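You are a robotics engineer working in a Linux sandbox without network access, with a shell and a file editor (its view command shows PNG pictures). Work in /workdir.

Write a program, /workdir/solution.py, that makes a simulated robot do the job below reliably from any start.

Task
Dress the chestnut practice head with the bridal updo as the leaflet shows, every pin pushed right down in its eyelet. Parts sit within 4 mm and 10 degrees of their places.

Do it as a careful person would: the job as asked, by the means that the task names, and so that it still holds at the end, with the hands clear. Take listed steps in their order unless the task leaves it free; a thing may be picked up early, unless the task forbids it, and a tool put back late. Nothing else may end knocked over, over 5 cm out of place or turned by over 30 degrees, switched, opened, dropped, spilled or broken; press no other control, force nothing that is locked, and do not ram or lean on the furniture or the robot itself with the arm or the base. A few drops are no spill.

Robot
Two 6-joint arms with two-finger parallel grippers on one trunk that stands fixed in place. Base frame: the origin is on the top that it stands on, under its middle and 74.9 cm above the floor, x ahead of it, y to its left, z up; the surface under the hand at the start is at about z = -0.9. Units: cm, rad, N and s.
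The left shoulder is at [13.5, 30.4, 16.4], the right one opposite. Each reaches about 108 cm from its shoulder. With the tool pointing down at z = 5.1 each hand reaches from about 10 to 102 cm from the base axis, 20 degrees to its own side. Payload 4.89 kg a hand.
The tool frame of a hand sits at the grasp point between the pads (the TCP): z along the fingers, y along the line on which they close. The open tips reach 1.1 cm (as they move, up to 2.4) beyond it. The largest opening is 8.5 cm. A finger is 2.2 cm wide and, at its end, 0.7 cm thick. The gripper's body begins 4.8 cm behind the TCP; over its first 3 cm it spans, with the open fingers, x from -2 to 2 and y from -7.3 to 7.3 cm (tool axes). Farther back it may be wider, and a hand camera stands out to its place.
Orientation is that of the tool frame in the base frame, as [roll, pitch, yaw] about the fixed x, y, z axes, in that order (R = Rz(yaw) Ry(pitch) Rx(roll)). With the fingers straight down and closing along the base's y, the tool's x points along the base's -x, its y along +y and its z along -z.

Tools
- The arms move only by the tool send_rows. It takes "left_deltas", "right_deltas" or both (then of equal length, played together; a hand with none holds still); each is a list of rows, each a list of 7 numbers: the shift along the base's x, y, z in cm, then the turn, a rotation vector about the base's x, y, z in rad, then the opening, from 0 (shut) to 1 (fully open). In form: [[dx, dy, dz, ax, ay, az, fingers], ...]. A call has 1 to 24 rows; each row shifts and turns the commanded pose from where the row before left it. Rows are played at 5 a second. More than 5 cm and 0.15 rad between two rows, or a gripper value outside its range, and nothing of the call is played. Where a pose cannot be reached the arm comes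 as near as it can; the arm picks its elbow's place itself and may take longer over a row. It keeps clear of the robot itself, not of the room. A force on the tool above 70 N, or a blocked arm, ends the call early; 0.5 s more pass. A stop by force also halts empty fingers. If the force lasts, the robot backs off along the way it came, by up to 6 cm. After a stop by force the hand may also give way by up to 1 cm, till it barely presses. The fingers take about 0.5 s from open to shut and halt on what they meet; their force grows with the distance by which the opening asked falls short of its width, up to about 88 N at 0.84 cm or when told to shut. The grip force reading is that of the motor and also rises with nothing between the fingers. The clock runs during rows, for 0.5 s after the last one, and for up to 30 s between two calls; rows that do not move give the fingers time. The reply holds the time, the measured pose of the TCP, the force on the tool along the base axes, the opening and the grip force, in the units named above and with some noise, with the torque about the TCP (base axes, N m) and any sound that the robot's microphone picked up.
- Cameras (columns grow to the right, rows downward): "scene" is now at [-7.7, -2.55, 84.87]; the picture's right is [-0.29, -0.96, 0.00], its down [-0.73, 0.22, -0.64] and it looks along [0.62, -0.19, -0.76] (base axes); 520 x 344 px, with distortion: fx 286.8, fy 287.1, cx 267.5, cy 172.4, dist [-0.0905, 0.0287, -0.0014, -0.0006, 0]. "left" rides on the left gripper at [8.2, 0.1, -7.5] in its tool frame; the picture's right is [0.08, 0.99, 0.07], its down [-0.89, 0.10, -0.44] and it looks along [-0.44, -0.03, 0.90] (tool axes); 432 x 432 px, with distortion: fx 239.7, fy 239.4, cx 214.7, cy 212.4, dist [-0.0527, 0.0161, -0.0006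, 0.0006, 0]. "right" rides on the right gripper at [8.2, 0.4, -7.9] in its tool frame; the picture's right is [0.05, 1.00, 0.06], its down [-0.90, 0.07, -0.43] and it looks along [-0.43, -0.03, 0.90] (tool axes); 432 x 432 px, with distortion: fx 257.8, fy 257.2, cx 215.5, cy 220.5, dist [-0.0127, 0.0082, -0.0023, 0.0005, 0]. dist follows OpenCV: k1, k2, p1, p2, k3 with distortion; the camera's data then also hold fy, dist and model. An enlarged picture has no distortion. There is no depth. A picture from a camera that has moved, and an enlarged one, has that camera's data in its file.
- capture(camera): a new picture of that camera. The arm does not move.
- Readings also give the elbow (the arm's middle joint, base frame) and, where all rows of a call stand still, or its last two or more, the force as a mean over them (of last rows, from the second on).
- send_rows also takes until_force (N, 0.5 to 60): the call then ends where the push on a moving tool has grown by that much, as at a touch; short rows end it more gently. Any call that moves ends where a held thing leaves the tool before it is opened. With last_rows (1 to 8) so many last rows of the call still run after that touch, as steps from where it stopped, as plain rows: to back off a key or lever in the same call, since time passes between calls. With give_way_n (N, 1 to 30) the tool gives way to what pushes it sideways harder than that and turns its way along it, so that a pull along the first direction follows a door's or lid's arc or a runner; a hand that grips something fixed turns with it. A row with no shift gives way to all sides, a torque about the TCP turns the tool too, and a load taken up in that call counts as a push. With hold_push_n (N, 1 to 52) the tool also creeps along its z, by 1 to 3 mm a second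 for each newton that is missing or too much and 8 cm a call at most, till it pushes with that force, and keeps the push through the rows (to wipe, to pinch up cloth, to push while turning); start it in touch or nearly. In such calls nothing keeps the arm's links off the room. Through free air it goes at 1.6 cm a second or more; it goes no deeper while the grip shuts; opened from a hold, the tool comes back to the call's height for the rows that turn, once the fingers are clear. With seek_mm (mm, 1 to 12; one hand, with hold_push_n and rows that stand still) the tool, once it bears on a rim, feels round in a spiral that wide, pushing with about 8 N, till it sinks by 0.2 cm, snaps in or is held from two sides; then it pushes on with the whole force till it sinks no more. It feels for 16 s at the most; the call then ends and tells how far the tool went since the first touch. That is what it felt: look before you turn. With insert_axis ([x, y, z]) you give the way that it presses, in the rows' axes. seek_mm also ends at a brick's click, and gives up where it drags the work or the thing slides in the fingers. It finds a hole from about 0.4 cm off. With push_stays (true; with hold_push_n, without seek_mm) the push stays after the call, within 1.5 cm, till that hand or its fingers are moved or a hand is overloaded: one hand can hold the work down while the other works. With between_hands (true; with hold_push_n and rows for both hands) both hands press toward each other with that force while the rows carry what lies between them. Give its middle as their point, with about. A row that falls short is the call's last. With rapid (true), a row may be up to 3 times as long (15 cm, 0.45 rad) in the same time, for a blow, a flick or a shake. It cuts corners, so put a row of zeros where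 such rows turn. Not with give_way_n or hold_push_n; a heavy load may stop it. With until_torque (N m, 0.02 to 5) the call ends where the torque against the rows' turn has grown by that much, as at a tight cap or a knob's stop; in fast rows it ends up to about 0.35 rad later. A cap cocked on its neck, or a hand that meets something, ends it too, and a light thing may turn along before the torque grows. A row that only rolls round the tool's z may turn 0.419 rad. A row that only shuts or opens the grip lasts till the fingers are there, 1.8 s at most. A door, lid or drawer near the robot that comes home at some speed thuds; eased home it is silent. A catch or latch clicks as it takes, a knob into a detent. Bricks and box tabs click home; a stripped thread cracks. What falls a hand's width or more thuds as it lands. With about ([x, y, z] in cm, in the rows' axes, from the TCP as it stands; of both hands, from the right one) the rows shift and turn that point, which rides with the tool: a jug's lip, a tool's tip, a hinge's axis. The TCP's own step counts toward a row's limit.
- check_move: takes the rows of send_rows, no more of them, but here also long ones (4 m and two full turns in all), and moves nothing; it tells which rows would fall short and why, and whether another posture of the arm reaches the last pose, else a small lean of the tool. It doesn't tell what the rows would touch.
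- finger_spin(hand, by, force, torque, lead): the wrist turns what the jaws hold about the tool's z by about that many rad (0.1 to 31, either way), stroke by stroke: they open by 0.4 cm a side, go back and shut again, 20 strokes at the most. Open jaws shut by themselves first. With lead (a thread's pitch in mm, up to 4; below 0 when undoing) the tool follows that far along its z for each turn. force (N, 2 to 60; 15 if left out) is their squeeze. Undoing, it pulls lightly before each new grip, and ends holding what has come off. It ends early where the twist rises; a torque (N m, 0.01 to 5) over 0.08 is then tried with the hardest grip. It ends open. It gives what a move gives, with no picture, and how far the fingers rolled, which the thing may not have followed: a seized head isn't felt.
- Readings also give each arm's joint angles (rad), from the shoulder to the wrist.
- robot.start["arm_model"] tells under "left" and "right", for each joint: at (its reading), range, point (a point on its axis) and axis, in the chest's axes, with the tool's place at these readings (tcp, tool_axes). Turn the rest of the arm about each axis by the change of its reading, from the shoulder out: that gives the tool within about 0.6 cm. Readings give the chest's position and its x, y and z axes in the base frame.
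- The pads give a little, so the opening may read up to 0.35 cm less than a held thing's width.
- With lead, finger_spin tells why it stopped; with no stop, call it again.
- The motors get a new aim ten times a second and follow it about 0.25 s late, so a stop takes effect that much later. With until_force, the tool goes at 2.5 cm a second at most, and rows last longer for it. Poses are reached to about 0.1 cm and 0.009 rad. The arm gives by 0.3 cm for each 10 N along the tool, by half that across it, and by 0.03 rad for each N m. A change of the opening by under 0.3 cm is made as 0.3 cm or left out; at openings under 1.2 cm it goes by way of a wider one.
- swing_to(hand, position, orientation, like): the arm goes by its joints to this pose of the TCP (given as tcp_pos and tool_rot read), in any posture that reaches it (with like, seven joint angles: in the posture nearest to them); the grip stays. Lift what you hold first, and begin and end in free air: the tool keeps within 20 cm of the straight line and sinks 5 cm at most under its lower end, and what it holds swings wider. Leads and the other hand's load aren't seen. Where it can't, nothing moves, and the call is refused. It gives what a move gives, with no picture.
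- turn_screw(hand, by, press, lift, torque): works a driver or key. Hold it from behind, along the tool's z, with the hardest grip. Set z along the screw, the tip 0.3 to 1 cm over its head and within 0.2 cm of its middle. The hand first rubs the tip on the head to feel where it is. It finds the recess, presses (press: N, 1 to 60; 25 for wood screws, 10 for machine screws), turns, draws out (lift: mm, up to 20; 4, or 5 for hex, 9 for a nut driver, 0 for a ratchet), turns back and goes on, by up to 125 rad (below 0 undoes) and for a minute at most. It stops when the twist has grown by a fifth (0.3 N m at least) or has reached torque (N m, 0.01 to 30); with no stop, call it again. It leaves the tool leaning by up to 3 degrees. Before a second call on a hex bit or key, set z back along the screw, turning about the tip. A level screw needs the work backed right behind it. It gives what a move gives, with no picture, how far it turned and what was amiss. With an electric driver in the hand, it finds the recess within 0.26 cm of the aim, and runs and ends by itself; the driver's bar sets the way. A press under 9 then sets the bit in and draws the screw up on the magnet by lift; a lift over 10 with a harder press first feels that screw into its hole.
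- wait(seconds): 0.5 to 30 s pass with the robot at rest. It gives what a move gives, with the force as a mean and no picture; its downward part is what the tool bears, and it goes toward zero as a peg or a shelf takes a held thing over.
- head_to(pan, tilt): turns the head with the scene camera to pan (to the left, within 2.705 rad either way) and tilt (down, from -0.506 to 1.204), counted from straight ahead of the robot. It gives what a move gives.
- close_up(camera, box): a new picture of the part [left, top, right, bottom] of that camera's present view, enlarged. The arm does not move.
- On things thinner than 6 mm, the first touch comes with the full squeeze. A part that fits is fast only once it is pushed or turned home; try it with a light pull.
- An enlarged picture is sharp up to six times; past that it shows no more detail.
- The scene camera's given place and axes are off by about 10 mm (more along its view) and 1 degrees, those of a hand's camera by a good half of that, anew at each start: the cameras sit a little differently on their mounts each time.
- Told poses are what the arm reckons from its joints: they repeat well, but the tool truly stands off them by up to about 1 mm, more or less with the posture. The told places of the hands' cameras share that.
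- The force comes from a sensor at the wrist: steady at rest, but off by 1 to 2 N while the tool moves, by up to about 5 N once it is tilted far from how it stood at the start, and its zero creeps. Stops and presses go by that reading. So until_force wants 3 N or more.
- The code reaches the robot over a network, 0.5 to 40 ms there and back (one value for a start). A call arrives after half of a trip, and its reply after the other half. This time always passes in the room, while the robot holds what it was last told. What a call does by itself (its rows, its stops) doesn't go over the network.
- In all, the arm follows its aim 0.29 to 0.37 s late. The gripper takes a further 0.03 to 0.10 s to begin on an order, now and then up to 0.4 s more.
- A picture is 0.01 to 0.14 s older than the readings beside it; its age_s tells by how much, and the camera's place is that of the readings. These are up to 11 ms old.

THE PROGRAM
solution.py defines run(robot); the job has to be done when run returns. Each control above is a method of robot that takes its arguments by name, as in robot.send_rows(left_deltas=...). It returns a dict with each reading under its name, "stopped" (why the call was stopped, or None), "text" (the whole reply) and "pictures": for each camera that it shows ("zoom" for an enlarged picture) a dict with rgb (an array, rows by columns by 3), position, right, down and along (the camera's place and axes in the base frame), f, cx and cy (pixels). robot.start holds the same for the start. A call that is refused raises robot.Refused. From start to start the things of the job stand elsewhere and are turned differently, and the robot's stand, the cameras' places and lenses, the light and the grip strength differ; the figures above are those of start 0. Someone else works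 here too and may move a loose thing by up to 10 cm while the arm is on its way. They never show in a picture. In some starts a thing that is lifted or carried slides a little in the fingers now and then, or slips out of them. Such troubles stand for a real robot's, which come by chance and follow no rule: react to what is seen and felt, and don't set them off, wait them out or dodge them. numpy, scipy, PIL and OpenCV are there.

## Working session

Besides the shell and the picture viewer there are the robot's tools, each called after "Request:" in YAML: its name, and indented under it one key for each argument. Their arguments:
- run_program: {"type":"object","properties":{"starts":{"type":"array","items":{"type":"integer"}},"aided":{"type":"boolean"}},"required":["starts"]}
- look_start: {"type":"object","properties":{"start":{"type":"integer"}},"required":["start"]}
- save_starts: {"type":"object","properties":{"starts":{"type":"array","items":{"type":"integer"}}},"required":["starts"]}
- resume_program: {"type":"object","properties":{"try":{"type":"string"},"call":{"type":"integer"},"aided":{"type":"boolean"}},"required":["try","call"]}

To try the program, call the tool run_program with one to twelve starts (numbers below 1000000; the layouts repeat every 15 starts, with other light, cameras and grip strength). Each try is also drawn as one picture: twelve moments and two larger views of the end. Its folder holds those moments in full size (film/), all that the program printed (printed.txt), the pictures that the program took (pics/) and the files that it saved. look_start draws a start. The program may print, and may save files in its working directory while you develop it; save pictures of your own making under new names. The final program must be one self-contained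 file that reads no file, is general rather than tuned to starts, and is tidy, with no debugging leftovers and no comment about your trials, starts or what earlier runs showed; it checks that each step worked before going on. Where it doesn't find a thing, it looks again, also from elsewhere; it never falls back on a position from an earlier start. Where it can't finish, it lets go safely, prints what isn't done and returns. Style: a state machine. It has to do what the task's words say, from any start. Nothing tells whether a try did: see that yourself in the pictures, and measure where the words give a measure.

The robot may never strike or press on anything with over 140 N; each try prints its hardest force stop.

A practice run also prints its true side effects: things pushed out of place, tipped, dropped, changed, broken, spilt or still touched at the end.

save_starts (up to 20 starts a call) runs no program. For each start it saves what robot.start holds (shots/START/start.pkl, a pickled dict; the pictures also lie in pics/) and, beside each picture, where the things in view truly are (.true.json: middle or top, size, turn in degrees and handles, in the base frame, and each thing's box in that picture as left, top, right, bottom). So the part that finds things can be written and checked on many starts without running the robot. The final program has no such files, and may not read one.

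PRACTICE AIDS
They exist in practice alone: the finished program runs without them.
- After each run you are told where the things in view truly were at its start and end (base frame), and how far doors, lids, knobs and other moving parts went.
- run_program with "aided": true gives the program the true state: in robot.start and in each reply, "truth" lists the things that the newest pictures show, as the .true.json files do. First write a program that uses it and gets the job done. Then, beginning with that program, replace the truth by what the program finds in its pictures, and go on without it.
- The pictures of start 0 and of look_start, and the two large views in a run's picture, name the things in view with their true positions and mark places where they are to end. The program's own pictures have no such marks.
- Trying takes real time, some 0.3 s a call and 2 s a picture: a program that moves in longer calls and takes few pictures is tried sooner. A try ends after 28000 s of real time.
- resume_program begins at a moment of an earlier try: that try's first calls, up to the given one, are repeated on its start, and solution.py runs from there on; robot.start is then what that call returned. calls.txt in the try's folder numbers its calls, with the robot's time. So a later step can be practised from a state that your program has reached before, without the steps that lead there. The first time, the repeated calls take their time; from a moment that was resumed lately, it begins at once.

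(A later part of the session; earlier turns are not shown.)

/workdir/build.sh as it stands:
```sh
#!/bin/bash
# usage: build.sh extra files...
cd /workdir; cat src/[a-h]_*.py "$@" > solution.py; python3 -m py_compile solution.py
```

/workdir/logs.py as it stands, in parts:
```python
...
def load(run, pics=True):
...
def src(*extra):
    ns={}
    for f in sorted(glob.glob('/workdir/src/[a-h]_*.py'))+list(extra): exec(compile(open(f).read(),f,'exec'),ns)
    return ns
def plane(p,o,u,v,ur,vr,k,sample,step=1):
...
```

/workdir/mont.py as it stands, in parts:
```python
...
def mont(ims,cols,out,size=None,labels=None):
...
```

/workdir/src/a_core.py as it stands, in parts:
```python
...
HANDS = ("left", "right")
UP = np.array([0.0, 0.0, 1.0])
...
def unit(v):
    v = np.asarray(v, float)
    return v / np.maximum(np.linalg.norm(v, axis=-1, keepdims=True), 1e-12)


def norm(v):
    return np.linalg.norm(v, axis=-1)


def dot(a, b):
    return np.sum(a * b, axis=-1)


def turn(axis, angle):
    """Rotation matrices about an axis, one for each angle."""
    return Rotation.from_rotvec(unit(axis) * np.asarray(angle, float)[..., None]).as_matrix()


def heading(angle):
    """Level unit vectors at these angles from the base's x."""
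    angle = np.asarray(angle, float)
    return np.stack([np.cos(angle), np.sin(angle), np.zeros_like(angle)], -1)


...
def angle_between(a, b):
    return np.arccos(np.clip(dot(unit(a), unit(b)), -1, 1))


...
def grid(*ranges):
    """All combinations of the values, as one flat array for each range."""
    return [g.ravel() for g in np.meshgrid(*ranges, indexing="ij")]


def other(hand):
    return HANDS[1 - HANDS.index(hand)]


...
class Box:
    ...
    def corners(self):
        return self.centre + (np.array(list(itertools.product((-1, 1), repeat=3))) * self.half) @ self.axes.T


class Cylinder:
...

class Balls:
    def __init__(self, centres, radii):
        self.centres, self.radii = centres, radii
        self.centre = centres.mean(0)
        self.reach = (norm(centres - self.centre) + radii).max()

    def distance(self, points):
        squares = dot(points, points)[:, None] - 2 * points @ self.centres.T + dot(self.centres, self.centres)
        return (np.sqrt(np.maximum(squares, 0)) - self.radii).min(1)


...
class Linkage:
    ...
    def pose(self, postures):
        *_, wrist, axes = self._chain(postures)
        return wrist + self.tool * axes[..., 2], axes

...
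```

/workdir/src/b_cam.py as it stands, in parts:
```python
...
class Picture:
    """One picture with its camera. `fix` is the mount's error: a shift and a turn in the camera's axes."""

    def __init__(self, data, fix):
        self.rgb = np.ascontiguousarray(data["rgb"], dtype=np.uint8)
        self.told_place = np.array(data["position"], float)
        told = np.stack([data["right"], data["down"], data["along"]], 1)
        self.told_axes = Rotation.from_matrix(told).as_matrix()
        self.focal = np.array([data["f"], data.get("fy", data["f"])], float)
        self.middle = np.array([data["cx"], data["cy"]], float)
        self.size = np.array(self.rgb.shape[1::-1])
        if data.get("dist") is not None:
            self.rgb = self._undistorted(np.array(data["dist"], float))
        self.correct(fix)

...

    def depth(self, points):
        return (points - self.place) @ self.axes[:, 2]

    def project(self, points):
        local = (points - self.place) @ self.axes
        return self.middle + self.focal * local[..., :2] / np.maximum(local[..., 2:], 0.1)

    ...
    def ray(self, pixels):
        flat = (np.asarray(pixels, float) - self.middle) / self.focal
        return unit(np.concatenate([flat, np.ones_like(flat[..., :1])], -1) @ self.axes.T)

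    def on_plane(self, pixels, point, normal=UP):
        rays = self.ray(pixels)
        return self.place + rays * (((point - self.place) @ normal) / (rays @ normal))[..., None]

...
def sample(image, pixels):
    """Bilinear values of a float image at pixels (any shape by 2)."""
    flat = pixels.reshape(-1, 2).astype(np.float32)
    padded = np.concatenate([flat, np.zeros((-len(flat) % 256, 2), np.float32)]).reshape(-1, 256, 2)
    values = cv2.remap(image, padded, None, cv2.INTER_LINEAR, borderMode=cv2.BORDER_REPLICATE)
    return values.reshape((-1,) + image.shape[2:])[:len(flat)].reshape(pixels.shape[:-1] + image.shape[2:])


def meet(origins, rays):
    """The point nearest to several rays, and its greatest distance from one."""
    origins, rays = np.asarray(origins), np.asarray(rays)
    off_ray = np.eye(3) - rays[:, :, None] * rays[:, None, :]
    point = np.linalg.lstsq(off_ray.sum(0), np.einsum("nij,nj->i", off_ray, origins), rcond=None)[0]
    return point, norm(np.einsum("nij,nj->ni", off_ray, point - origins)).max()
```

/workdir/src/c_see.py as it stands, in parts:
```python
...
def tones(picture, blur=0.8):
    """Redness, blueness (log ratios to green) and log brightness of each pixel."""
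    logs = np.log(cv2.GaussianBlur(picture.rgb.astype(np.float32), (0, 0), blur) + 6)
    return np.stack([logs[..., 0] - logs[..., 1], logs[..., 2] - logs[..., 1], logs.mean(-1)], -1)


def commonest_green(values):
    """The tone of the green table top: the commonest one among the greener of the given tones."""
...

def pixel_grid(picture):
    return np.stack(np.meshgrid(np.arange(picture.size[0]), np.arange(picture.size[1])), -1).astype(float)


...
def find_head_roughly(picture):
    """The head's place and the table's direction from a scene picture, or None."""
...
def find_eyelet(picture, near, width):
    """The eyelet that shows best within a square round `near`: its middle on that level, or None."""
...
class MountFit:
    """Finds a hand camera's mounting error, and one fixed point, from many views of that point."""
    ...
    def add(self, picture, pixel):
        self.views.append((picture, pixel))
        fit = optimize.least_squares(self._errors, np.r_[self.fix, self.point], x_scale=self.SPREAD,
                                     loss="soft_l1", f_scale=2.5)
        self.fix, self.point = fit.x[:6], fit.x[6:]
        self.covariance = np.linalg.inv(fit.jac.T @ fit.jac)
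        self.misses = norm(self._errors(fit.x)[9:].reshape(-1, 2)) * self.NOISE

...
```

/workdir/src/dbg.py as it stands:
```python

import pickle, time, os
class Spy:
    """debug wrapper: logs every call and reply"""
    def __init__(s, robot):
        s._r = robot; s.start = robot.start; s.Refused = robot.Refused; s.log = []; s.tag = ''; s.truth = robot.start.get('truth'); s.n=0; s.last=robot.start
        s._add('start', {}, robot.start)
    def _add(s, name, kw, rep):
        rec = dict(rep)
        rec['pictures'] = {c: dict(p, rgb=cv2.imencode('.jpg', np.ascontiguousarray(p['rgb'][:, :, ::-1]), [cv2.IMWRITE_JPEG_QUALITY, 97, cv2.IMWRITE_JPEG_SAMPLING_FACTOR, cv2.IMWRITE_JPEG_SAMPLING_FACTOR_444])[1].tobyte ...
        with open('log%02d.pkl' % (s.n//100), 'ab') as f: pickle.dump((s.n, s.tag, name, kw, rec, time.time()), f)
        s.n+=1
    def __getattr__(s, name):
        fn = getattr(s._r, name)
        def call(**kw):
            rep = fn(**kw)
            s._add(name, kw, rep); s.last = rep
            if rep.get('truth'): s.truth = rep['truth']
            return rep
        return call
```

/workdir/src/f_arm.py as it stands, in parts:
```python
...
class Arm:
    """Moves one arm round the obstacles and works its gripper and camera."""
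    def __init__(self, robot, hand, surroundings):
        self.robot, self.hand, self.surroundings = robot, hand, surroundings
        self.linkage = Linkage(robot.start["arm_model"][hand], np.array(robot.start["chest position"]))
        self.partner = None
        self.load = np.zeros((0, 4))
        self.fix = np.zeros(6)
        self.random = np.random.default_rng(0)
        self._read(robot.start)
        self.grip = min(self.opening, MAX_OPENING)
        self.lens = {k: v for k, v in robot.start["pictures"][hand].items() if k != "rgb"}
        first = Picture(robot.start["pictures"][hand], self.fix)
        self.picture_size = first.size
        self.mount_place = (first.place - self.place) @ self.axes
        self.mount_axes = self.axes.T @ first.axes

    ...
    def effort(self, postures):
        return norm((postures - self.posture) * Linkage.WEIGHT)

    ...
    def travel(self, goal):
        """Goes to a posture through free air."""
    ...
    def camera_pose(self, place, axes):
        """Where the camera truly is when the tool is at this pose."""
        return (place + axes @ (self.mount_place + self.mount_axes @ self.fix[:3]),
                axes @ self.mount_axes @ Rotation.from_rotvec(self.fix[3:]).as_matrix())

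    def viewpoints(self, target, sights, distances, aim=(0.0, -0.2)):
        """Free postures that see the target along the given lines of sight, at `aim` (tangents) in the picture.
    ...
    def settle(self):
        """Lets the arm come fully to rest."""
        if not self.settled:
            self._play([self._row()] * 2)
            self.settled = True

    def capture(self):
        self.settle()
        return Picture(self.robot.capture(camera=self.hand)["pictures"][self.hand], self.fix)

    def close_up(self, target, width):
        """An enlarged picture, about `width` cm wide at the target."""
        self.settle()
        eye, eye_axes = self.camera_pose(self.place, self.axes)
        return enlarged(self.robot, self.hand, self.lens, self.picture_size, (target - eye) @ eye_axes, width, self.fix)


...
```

View /workdir/tmp/a.png

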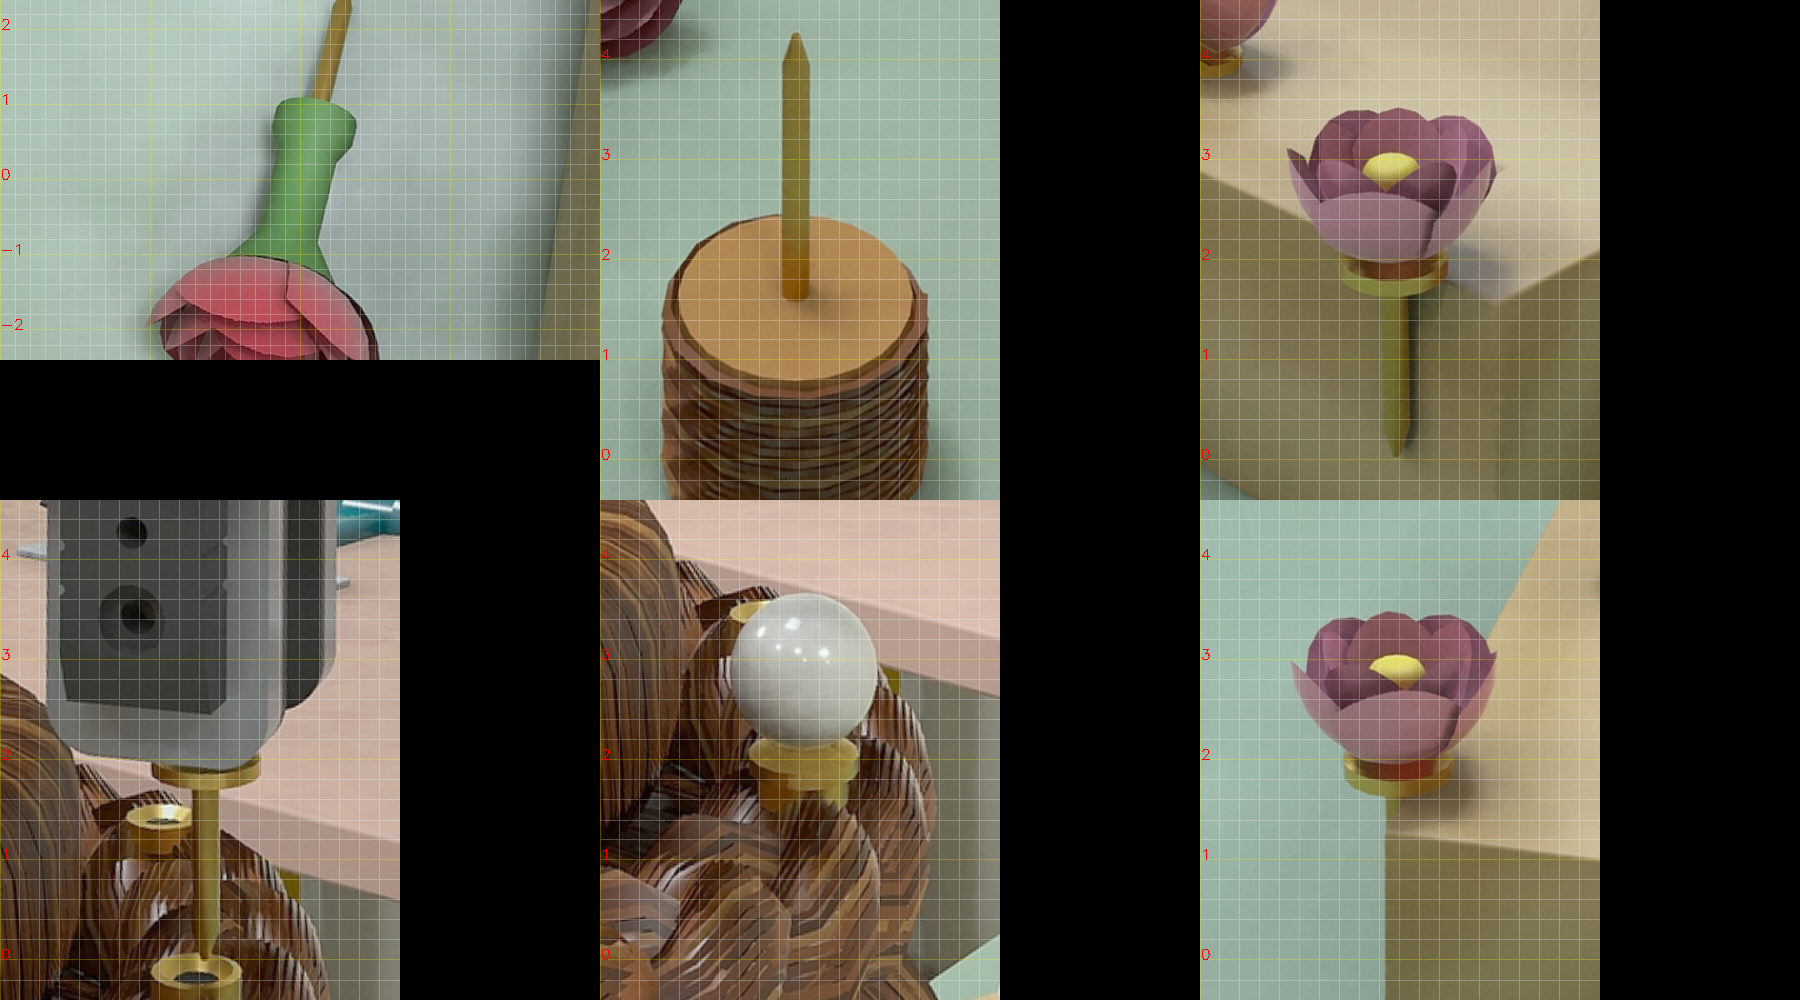

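View /workdir/tmp/b.png

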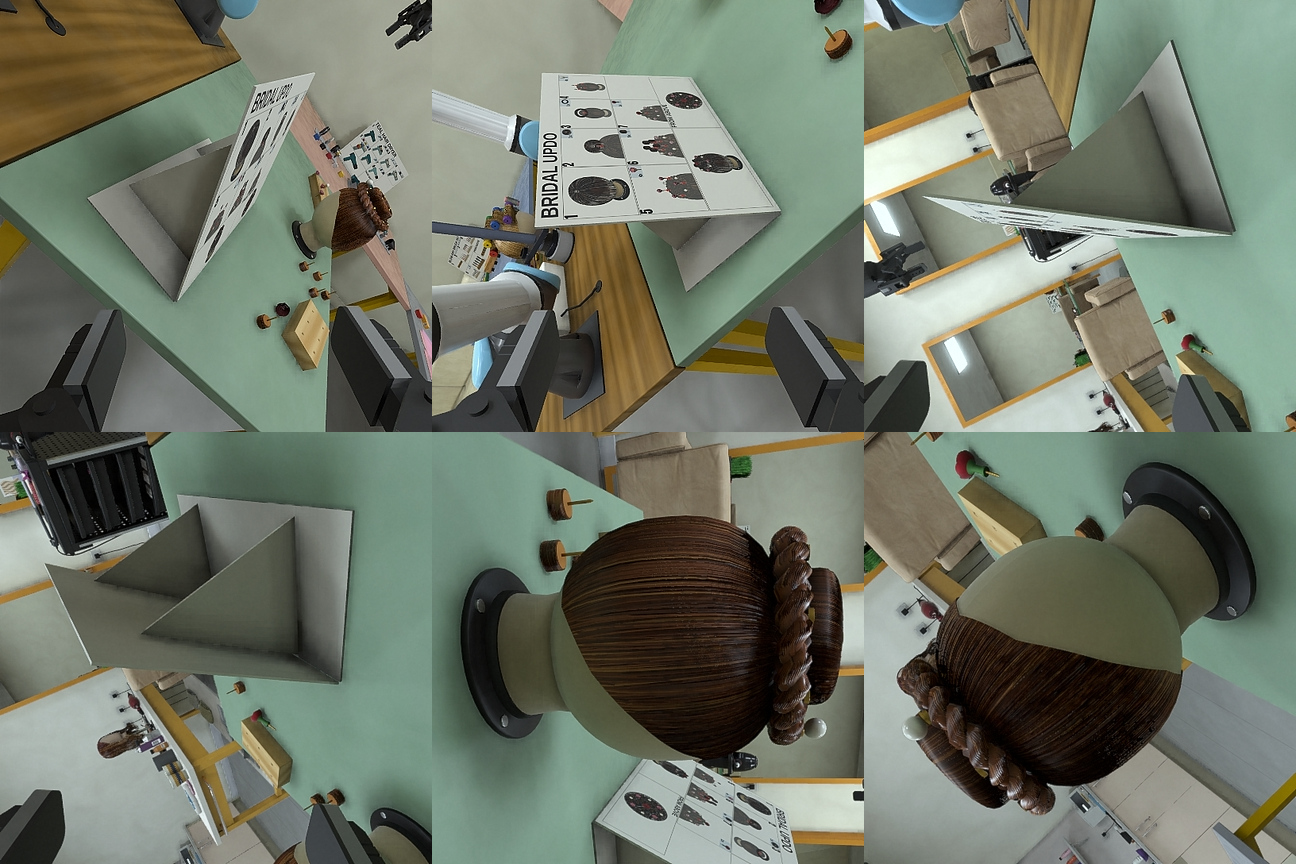

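```bash
cd /workdir && cat > /tmp/v.py <<'E'
import sys; sys.path.insert(0,'/workdir')
from logs import *; from mont import mont
globals().update(src())
FIX={h:pickle.load(open(f'/workdir/runs/011_start4/{h}.pkl','rb'))[1] for h in HANDS}
L=load('/workdir/runs/021_start4')
def pics(L,tag): return [Picture(l['pic'],FIX[l['kw']['camera']]) for l in L if l['tag']==tag and l['name']=='close_up']
def side(p,tip,u,ur,vr,k=100,step=0.2):
    w=unit(np.cross(u,tip-p.place)); return plane(p,np.array(tip,float),w,u,ur,vr,k,sample,step)
r=pics(L,'rose')
u=unit([-0.225,-1,0])*np.sin(np.radians(73))+UP*np.cos(np.radians(73))
ims=[side(r[k],np.array([83.1,-20.7,0.53])-2.9*u,u,(-2,2),(-0.4,6.6)) for k in (0,1)]
print([np.degrees(angle_between(u,p.place-[83.1,-20.7,0.5])) for p in r])
h=pics(L,'head')
ims.append(side(h[0],np.array([82.32,12.72,-0.39]),UP,(-10,10),(-3,25),25,1))
print(h[0].place)
cv2.imwrite('/workdir/tmp/a.png',np.hstack([i[:700] for i in ims]))
lf=pics(L,'leaf')
T=np.array([0,0,-0.3])
F=turn(UP,np.radians(2))
loc=lambda p:((p-[53.6,-23.4,-0.39])@F).round(2)
for k,pts in ((0,[(178,300),(88,199),(209,139)]),(1,[(779-432,210),(689-432,290),(692-432,78)]),(2,[(1232-864,232),(1171-864,41)]),(3,[(339,683-432),(352,511-432),(178,495-432)])):
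    print(k,loc(lf[k].on_plane(np.array(pts,float),T)).tolist())
for obs in (((0,(314,73)),(1,(536-432,227))),((0,(252,85)),(1,(542-432,73)),(2,(924-864,196)))):
    p,e=meet([lf[k].place for k,_ in obs],[lf[k].ray(q) for k,q in obs]); print(loc(p),e)
D=pickle.load(open('/workdir/layouts.pkl','rb'))
for n,d in D.items(): print(n,[(t['size'],t['yaw'],np.round((t['centre']-d['head'])@turn(UP,d['yaw']),1)) for t in d['things'] if t['name']=='leaflet'],round(np.degrees(d['yaw'])),[t['size'][0] for t in d['things'] if t['name']=='hair bun'])
E
python3 /tmp/v.py
```

```text
[np.float64(67.28386016393956), np.float64(55.667479330792276)]
[82.31365777 46.98204208 17.66578019]
0 [[9.53, -20.03, 0.09], [-9.6, -20.71, 0.09], [-9.29, 21.12, 0.09]]
1 [[9.16, -20.22, 0.09], [-9.2, -20.72, 0.09], [9.61, 21.19, 0.09]]
2 [[9.51, 20.29, 0.09], [-9.46, 20.8, 0.09]]
3 [[9.91, 20.49, 0.09], [-9.4, 20.73, 0.09], [-9.56, -20.87, 0.09]]
[ -2.75 -24.08  29.18] 1.9408781241980535
[-6.76 13.62 24.09] 7.614652995408578
0 [([42.4, 19.5, 26.8], 74.0, array([-31.4, -33.2,  12.5]))] -13 [8.4]
2 [([40.0, 18.3, 25.3], 102.0, array([-31.1, -28.5,  11.8]))] 5 [9.6]
3 [] 0 [8.4]
4 [([41.8, 19.2, 26.4], 92.0, array([-32.4, -32.3,  12.8]))] 9 [9.0]
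6 [([42.7, 19.6, 27.0], 97.0, array([-37.2, -33.4,  12.8]))] 7 [9.7]
7 [] 8 [8.4]
8 [] 10 [9.5]
9 [] 11 [9.4]
10 [([45.5, 20.9, 28.7], 102.0, array([-35.4, -36.1,  13.9]))] 11 [8.6]
11 [] 5 [9.7]
12 [] -3 [9.3]
13 [([43.0, 19.7, 27.2], 95.0, array([-33.4, -34.8,  13.1]))] 1 [8.4]
```

View /workdir/tmp/a.png

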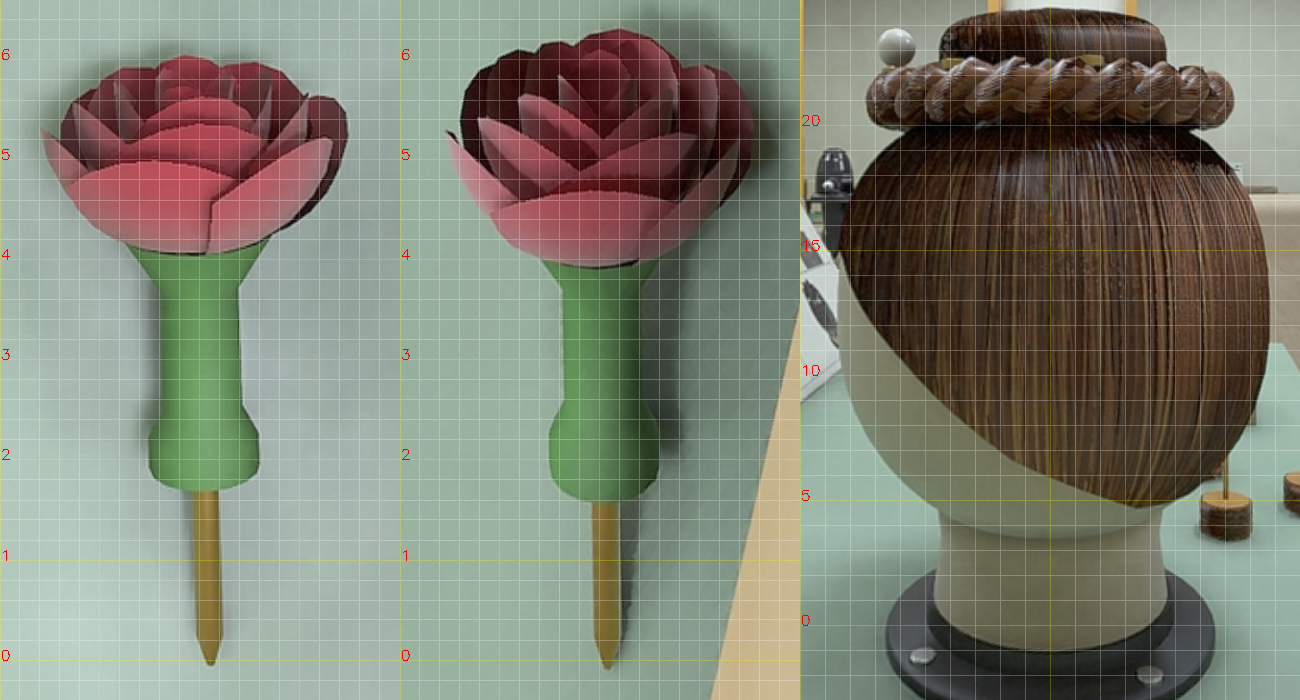

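```bash
cd /workdir
cat > /tmp/v.py <<'E'
import sys; sys.path.insert(0,'/workdir')
from logs import *; from mont import mont
globals().update(src())
FIX={h:pickle.load(open(f'/workdir/runs/011_start4/{h}.pkl','rb'))[1] for h in HANDS}
L=load('/workdir/runs/021_start4')
lf=[Picture(l['pic'],FIX[l['kw']['camera']]) for l in L if l['tag']=='leaf' and l['name']=='close_up']
F=turn(UP,np.radians(2)); O=np.array([53.6,-23.4,-0.39])
print(((lf[2].on_plane(np.array([60,196.]),O+F@[0,20.9,0],F[:,1])-O)@F),((lf[0].on_plane(np.array([314,73.]),O+F@[0,-20.9,0],F[:,1])-O)@F))
ims=[];lab=[]
for n in (0,2,3,4,6,7,8,9,10,11,12,13):
    L=load(f'/workdir/runs/007_start{n}')
    for h in HANDS:
        im=np.full((300,290,3),255,np.uint8); refs=[]
        for v in np.arange(-1.5,1.6,0.25):
            c=(0,0,0) if v==0 else (215,215,215)
            cv2.line(im,(int(70+v*140),0),(int(70+v*140),300),c); cv2.line(im,(0,int(110-v*140)),(300,int(110-v*140)),c)
        acc=np.zeros((300,290,4))
        for l in L:
            if l['pic'] is not None and l['tag'].startswith('thing '+h):
                p=Picture(l['pic'],np.zeros(6)); t=tones(p,1.5)
                g=commonest_green(t[::3,::3].reshape(-1,3))
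                if 'pearl' in l['tag'] or 'blossom' in l['tag']:
                    if refs and abs(g[0]-refs[-1][0])>0.1: g=refs[-1]
                else: refs.append(g)
                gr=np.hypot(*np.gradient(t[...,0]))+np.hypot(*np.gradient(t[...,1]))
                m=gr<0.04
                t=(t-g)[m]; c=p.rgb[m][:,::-1]
                u=np.clip(70+t[:,0]*140,0,289).astype(int); v=np.clip(110-t[:,1]*140,0,299).astype(int)
                np.add.at(acc,(v,u),np.c_[c,np.ones(len(c))])
        k=acc[...,3]>=2
        im[k]=acc[k][:,:3]/acc[k][:,3:]
        ims.append(im); lab.append('')
        cv2.putText(im,f'{n}{h[0]} {np.mean(refs,0).round(2)}',(2,280),0,.4,(0,0,0)); cv2.putText(im,f'{np.std(refs,0).round(2)}',(2,294),0,.4,(0,0,0))
mont(ims,6,'/workdir/tmp/a.png')
E
python3 /tmp/v.py
```

```text
[-5.17298299 20.9        26.26266858] [ -3.32238283 -20.9         30.74180215]
```

View /workdir/tmp/a.png

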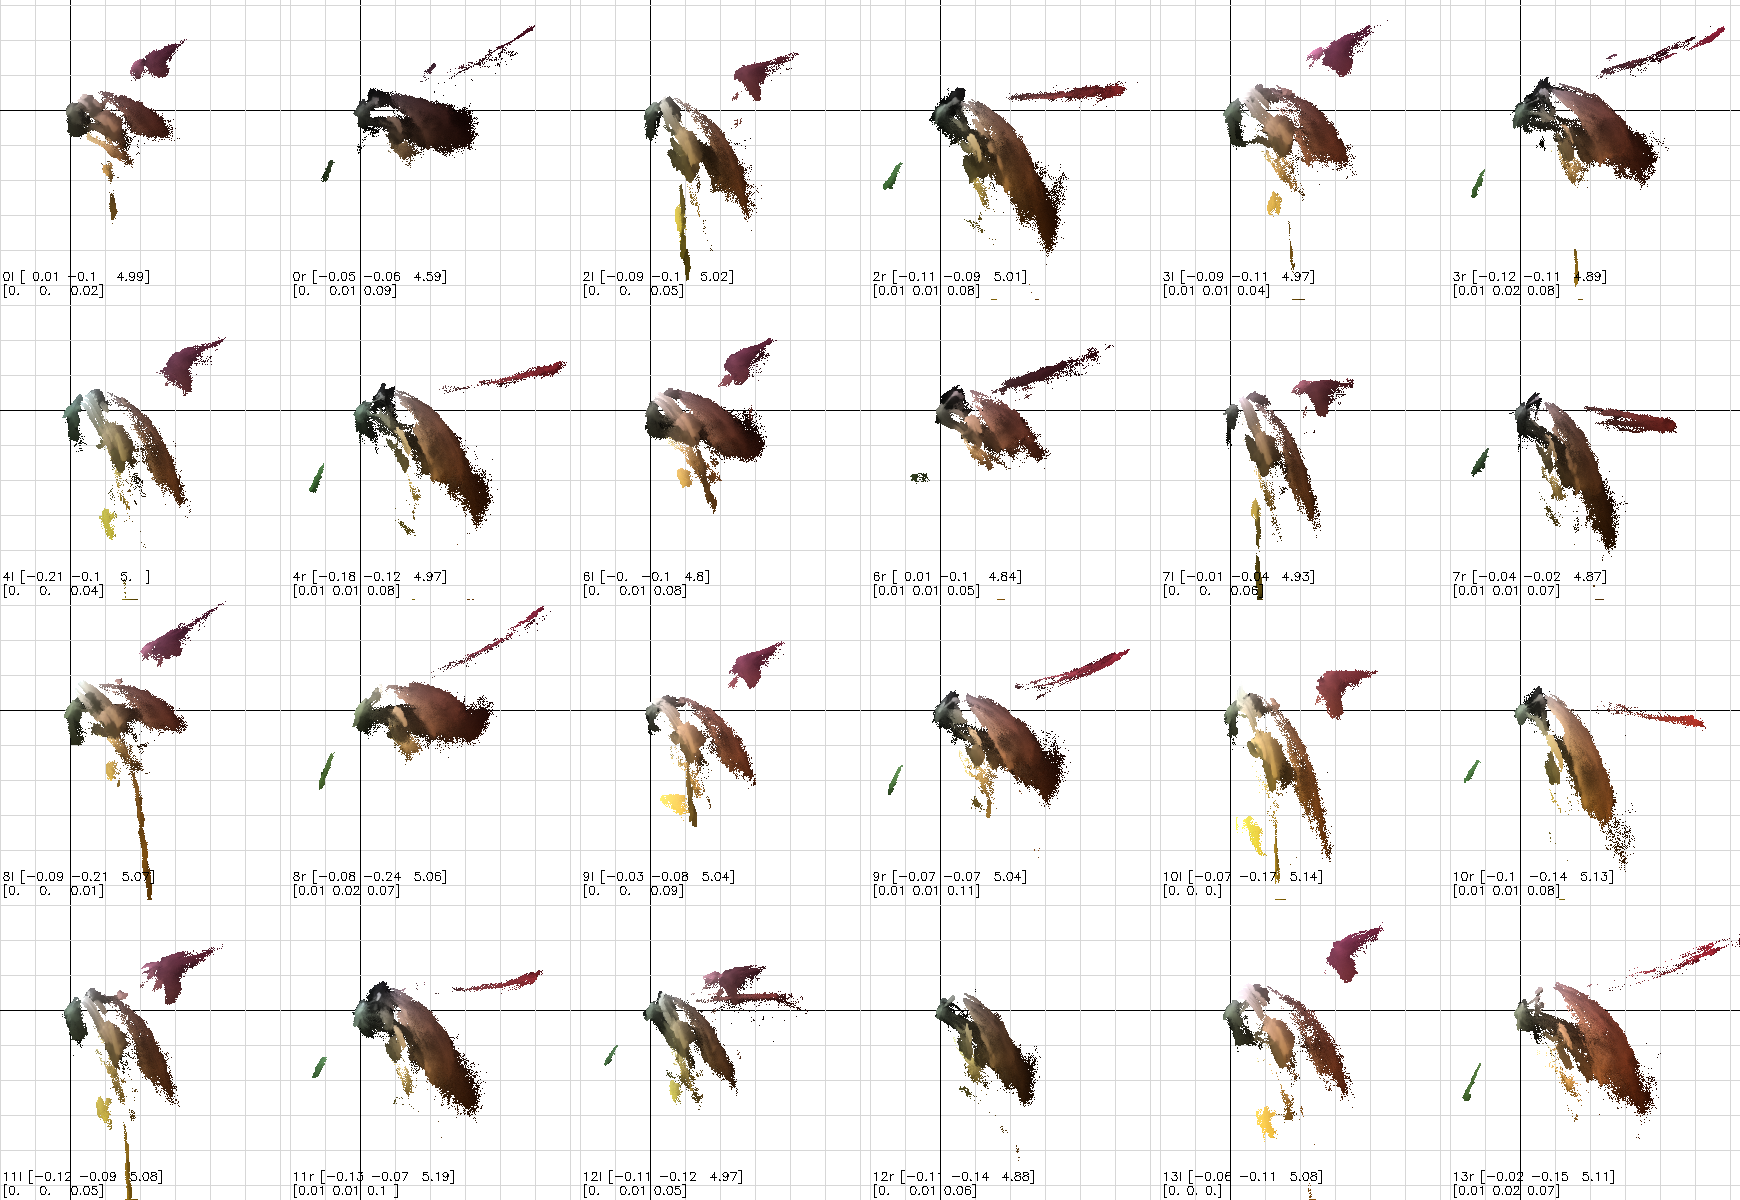

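```bash
cd /workdir && cat > /tmp/v.py <<'E'
import sys; sys.path.insert(0,'/workdir')
from logs import *; from mont import mont
globals().update(src())
def chroma(p,blur=1.5):
    rgb=cv2.GaussianBlur(p.rgb.astype(np.float32),(0,0),blur)
    m=rgb.mean(-1)
    return (rgb@np.exp(2j*np.pi/3*np.arange(3)))/(m+8), np.log(m+8)
ims=[];lab=[]
for n in (0,2,3,4,6,7,8,9,10,11,12,13):
    L=load(f'/workdir/runs/007_start{n}')
    for h in HANDS:
        im=np.full((300,290,3),255,np.uint8); refs=[]
        K=110
        for v in np.arange(-1.5,2.1,0.25):
            c=(0,0,0) if v%1==0 else (215,215,215)
            cv2.line(im,(int(80+v*K),0),(int(80+v*K),300),c); cv2.line(im,(0,int(130-v*K)),(300,int(130-v*K)),c)
        acc=np.zeros((300,290,4))
        ring=[Picture(l['pic'],np.zeros(6)) for l in L if l['pic'] is not None and l['tag'].startswith('thing '+h) and ('ring' in l['tag'] or 'curl' in l['tag'])]
        med=lambda z: np.median(z.real)+1j*np.median(z.imag)
        zt=med(np.array([chroma(p)[0][::4,::4] for p in ring]))
        st=np.array([chroma(Picture(l['pic'],np.zeros(6)))[0][150:280:2,150:280:2] for l in L if l['pic'] is not None and l['tag']=='stub '+h]).ravel()-zt
        st=st[st.real>0.25]; zh=med(st[abs(st)>np.median(abs(st))])
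        for l in L:
            if l['pic'] is not None and l['tag'].startswith('thing '+h):
                p=Picture(l['pic'],np.zeros(6)); w=(chroma(p)[0]-zt)/zh
                gy,gx=np.gradient(w); m=np.hypot(abs(gx),abs(gy))<0.035
                t=w[m]; c=p.rgb[m][:,::-1]
                u=np.clip(80+t.real*K,0,289).astype(int); v=np.clip(130-t.imag*K,0,299).astype(int)
                np.add.at(acc,(v,u),np.c_[c,np.ones(len(c))])
        k=acc[...,3]>=2
        im[k]=acc[k][:,:3]/acc[k][:,3:]
        ims.append(im); lab.append('')
        cv2.putText(im,f'{n}{h[0]} {zt:.2f} {abs(zh):.2f} {np.degrees(np.angle(zh)):.0f}',(2,290),0,.4,(0,0,0))
mont(ims,6,'/workdir/tmp/a.png')
E
python3 /tmp/v.py
```

```text
(no output)
```

View /workdir/tmp/a.png

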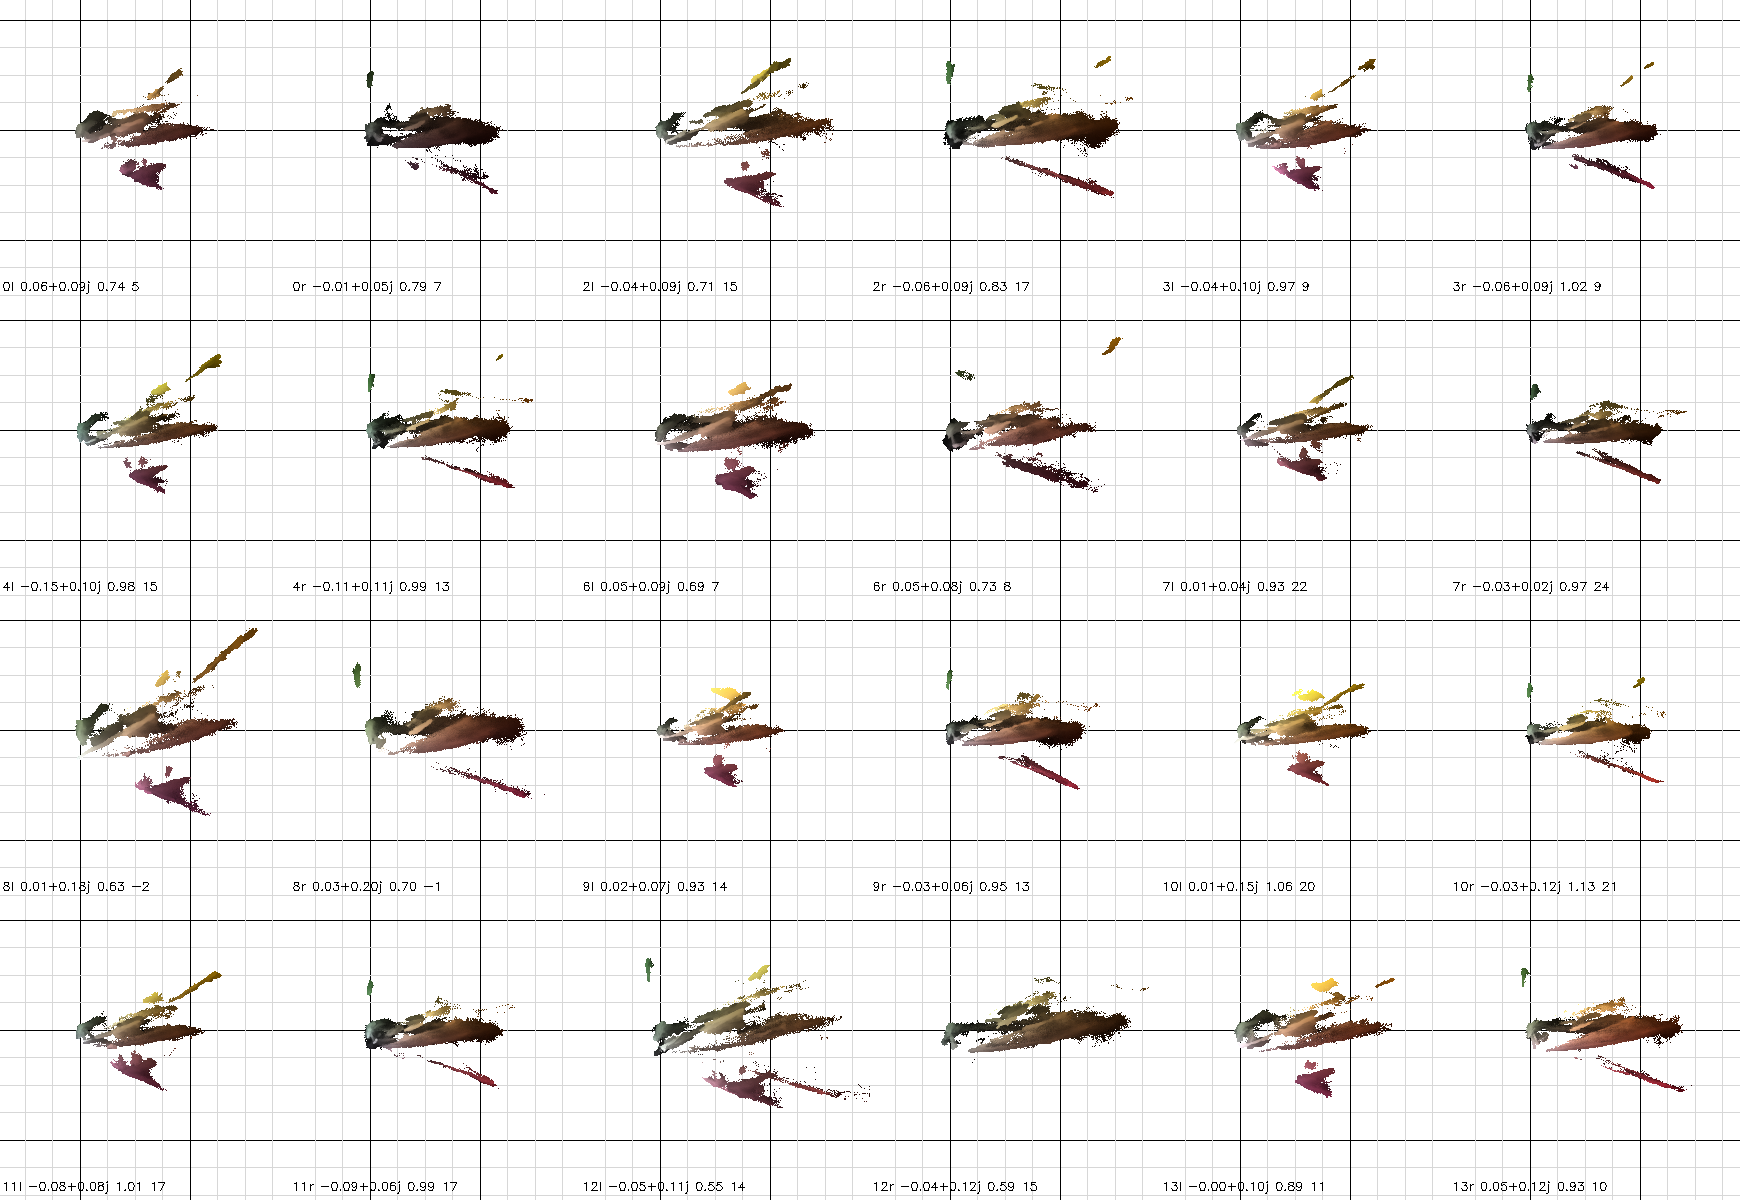

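```bash
cd /workdir
python3 - <<'E'
s=open('src/a_core.py').read()
a=s.index('class Balls:')
s=s[:a]+'''class Turned:
    """A solid of revolution; `section` tells the distance from it in a plane through its axis."""

    def __init__(self, section, centre, axis):
        self.section, self.centre, self.axis, self.reach = section, centre, axis, section.reach

    def distance(self, points):
        offset = points - self.centre
        along = offset @ self.axis
        return self.section.distance(np.sqrt(np.maximum(dot(offset, offset) - along ** 2, 0)), along)


class Section:
    """A table of distances from a polygon of (height, radius) corners."""
    STEP = 0.04

    def __init__(self, corners):
        self.reach = norm(corners).max()
        self.low = np.array([corners[:, 0].min() - 11, 0])
        size = ((corners.max(0) + 11 - self.low) / self.STEP).astype(int)
        inside = np.zeros(size[::-1], np.uint8)
        cv2.fillPoly(inside, [np.round((corners - self.low) / self.STEP).astype(np.int32)], 1)
        outer, inner = (cv2.distanceTransform(mask, cv2.DIST_L2, 0) for mask in (1 - inside, inside))
        self.table = (outer - inner) * self.STEP

    def distance(self, radii, heights):
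        return sample(self.table, (np.stack([heights, radii], -1) - self.low) / self.STEP)


'''+s[a:]
open('src/a_core.py','w').write(s)

s=open('src/b_cam.py').read()
s=s.replace('''    def __init__(self, data, fix):
''','''    def __init__(self, data, fix, palette=None):
        self.palette, self.maps = palette, {}
''')
s=s.replace('''    def depth(self, points):''','''    def material(self, name):
        """For each pixel, how likely it shows this material, followed by its three colour values."""
        if name not in self.maps:
            self.maps[name] = self.palette.material(self.rgb, name)
        return self.maps[name]

    def depth(self, points):''')
open('src/b_cam.py','w').write(s)

s=open('src/c_see.py').read()
a=s.index('def pixel_grid')
s=s[:a]+'''def ramp(values, zero, one):
    return np.clip((values - zero) / (one - zero), 0, 1)


def middle(values):
    """The median of complex numbers."""
    return np.median(values.real) + 1j * np.median(values.imag)


class Palette:
    """How one camera shows colours, learnt from the grey fingers, the head's hair and the table top."""
    # Hues (degrees from the hair's) and saturations (the hair's is 1) where a material begins, is sure, and ends.
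    HUES = {"hair": (-22, -13, 5, 11), "wood": (4, 9, 32, 42), "brass": (0, 8, 50, 65), "stem": (55, 70, 115, 135),
            "rose": (-50, -40, -21, -13), "blossom": (-95, -75, -28, -18)}
    SATURATIONS = {"hair": (0.15, 0.4), "wood": (0.15, 0.3), "brass": (0.22, 0.5), "stem": (0.3, 0.45),
                   "rose": (0.15, 0.45), "blossom": (0.15, 0.35)}

    def __init__(self):
        self.white, self.hair, self.table = np.ones(3, np.float32), 1.0, 0j

    def chroma(self, rgb):
        """Colours as complex numbers: the angle is the hue and the length the saturation."""
        rgb = rgb / self.white
        return rgb @ (np.exp(2j * np.pi / 3 * np.arange(3)) / self.hair).astype(np.complex64) / (rgb.mean(-1) + 8)

    def learn(self, fingers, hair, table):
        self.white = np.median(fingers / (fingers.mean(-1, keepdims=True) + 1e-3), 0)
        self.hair = 1.0
        strands = self.chroma(hair)
        self.hair = middle(strands[np.abs(strands) > np.median(np.abs(strands))])
        self.table = middle(self.chroma(table))

    def material(self, rgb, name):
        rgb = cv2.GaussianBlur(rgb.astype(np.float32), (0, 0), 0.8)
        chroma, light = self.chroma(rgb), np.log(rgb.mean(-1) + 8)
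        hue, saturation = np.degrees(np.angle(chroma)), np.abs(chroma)
        table = ramp(np.abs(chroma - self.table), 0.12, 0.06)
        if name == "table":
            likely = table
        elif name == "card":
            likely = (1 - table) * ramp(saturation, 0.45, 0.3)
        elif name == "pearl":
            likely = ramp(saturation, 0.32, 0.18) * ramp(light, 4.1, 4.6)
        else:
            likely = np.interp(hue, self.HUES[name], (0, 1, 1, 0)) * ramp(saturation, *self.SATURATIONS[name])
            likely = likely * ramp(np.abs(chroma - self.table), 0.12, 0.25)
        return np.stack([likely, chroma.real, chroma.imag, 0.35 * light], -1).astype(np.float32)


'''+s[a:]
open('src/c_see.py','w').write(s)

s=open('src/f_arm.py').read()
s=s.replace("        self.fix = np.zeros(6)\n","        self.fix, self.palette = np.zeros(6), Palette()\n")
s=s.replace('["pictures"][self.hand], self.fix)\n\n','["pictures"][self.hand], self.fix, self.palette)\n\n')
a=s.index('    def close_up')
s=s[:a]+'''    def enlarge(self, box):
        self.settle()
        reply = self.robot.close_up(camera=self.hand, box=[int(round(v)) for v in box])
        return Picture(reply["pictures"]["zoom"], self.fix, self.palette)

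    def close_up(self, target, width):
        """An enlarged picture, about `width` cm wide at the target."""
        eye, eye_axes = self.camera_pose(self.place, self.axes)
        local = (target - eye) @ eye_axes
        depth, lens, size = max(local[2], 1.0), self.lens, self.picture_size
        flat = local[:2] / depth
        k1, k2 = lens["dist"][:2] if lens.get("dist") is not None else (0, 0)
        pixel = lens["f"] * flat * (1 + k1 * (flat @ flat) + k2 * (flat @ flat) ** 2) + [lens["cx"], lens["cy"]]
        half = np.clip(width / 2 * lens["f"] / depth, size.min() / 12, size.min() / 2 - 1)
        pixel = np.clip(pixel, half, size - half)
        return self.enlarge([*(pixel - half), *(pixel + half)])

    def overview(self):
        """Two pictures that cover the part of the view that is free of the fingers."""
        width, side = self.picture_size[0], 0.6 * self.picture_size[1]
        return [self.enlarge([left, 0, left + side, side]) for left in (0, width - side)]
'''
open('src/f_arm.py','w').write(s)
E
cat > src/x4.py <<'E'

def sights_round(elevations, count=12):
    az, el = grid(np.arange(count) * 2 * np.pi / count, elevations)
    return heading(az) * np.cos(el)[:, None] - UP * np.sin(el)[:, None]

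def calibrate(a, top, obst):
    fit = MountFit(top)
    sights = sights_round([0.7,0.95,1.25])
    for k in range(9):
        if k<3:
            options=[(22,(0,-0.25)),(28,(0,-0.25))] if k<2 else [(d,aim) for d in (14,19,30) for aim in ((-0.5,-0.5),(0.5,-0.5),(0,0.12),(-0.5,0),(0.5,0))]
            q=np.vstack([a.viewpoints(fit.point, sights, [d]*len(sights), aim)[0] for d,aim in options])
        width=12 if k<2 else 6
        gain = fit.gain(*a.camera_pose(*a.linkage.pose(q)))
        j=np.argmax(gain-0.3*a.effort(q)); a.travel(q[j]); q=np.delete(q,j,0)
        p = a.close_up(fit.point, width)
        c = find_eyelet(p, fit.point, width)
        if c is None: print('miss'); continue
        fit.add(p, p.project(c)); a.fix = fit.fix
        if k>=1: obst[2]=Cylinder(fit.point*[1,1,0],fit.point,9,4)
    print(fit.point.round(2),fit.misses.round(3))
    return fit.point

def run(robot):
    robot = Spy(robot)
    obst = [Box([60,0,-10.0],np.eye(3),[300,300,20]), Box([75,0,14],np.eye(3),[84,160,30])]
    arms = {h: Arm(robot,h,lambda: list(obst)) for h in HANDS}
    for h in HANDS: arms[h].partner = arms[other(h)]
    park=lambda h: arms[h].travel(np.array([(1 if h=='left' else -1)*0.9,-0.1,1.45,1.35,0,0]))
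    for h in HANDS: park(h)
    robot.head_to(pan=0.0, tilt=0.85)
    robot.tag='scene'
    head,yaw=find_head_roughly(Picture(robot.capture(camera='scene')['pictures']['scene'],np.zeros(6)))
    F=turn(UP,yaw)
    obst[1:]=[Box(head+F@[-33,-34,14],F,[26,56,30]), Cylinder(head,head+28*UP,10), Box([75,0,8],np.eye(3),[84,160,17])]
    top=head+23*UP
    seen={}
    def note():
        for t in robot.truth: seen[(t['name'],)+tuple(np.round(t['centre']))]=t
    note(); done=set()
    for h in HANDS:
        a=arms[h]; robot.tag='calib '+h
        top=calibrate(a,top,obst)
        pickle.dump((top,a.fix,yaw),open(h+'.pkl','wb'))
        robot.tag='survey '+h
        M=F*[1,1 if h=='left' else -1,1]; foot=top*[1,1,0]
        for eye,tg in (((12,16,45),(2,16,0)),((14,44,45),(-4,32,0)),((-12,58,45),(-18,36,0)),((-24,38,48),(-2,26,0)),((-30,8,48),(-14,10,0))):
            eye,tg=foot+M@eye,foot+M@tg
            want=unit(tg-eye); S=np.vstack([want,sights_round([0.85,1.05,1.25,1.45],16)])
            q,i=a.viewpoints(tg,S,[norm(tg-eye)]*len(S),(0,-0.3))
            a.travel(q[np.argmin(a.effort(q)+10*angle_between(S[i],want))])
            a.overview(); note()
        robot.tag='fingers '+h; a.capture()
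        for key,t in list(seen.items()):
            c=np.array(t['centre'])
            if key in done or t['name'] in ('leaflet','pin holder') or (h=='left' and ((c-foot)@F)[1]<-3): continue
            done.add(key)
            if t['tilt']==0 and 'pin' in t['name'] and sum(k[0]==key[0] for k in done)>1: continue
            robot.tag='thing %s %s %s'%(h,t['name'].replace(' ','_'),','.join(map(str,c)))
            S=sights_round([0.65,0.9,1.15,1.4]); S=np.vstack([S,S]); D=np.repeat([28,38],len(S)//2)
            op=np.minimum(Cylinder(foot+5*UP,top-2*UP,8.5,6).distance(c-S[:,None]*np.arange(2.5,28,1.5)[:,None]).min(1),2.5)
            q,i=a.viewpoints(c,S,D)
            for k in range(2):
                if not len(q): break
                j=np.argmin(a.effort(q)-2*op[i]+D[i]*0.08); a.travel(q[j]); a.close_up(c,12 if 'pin' in t['name'] else t['size'][0]+6)
                keep=angle_between(S[i],S[i[j]])>0.6; q,i=q[keep],i[keep]
        if h=='left':
            robot.tag='screws'
            S=sights_round([0.5,0.65]); q,i=a.viewpoints(foot+UP,S,[36]*len(S),(0,-0.45))
            if len(q): a.travel(q[np.argmin(a.effort(q))]); a.close_up(foot+UP,16)
            park(h)
    pickle.dump(list(seen.values()),open('things.pkl','wb'))
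E
./build.sh src/dbg.py src/x4.py
```

```text
(no output)
```

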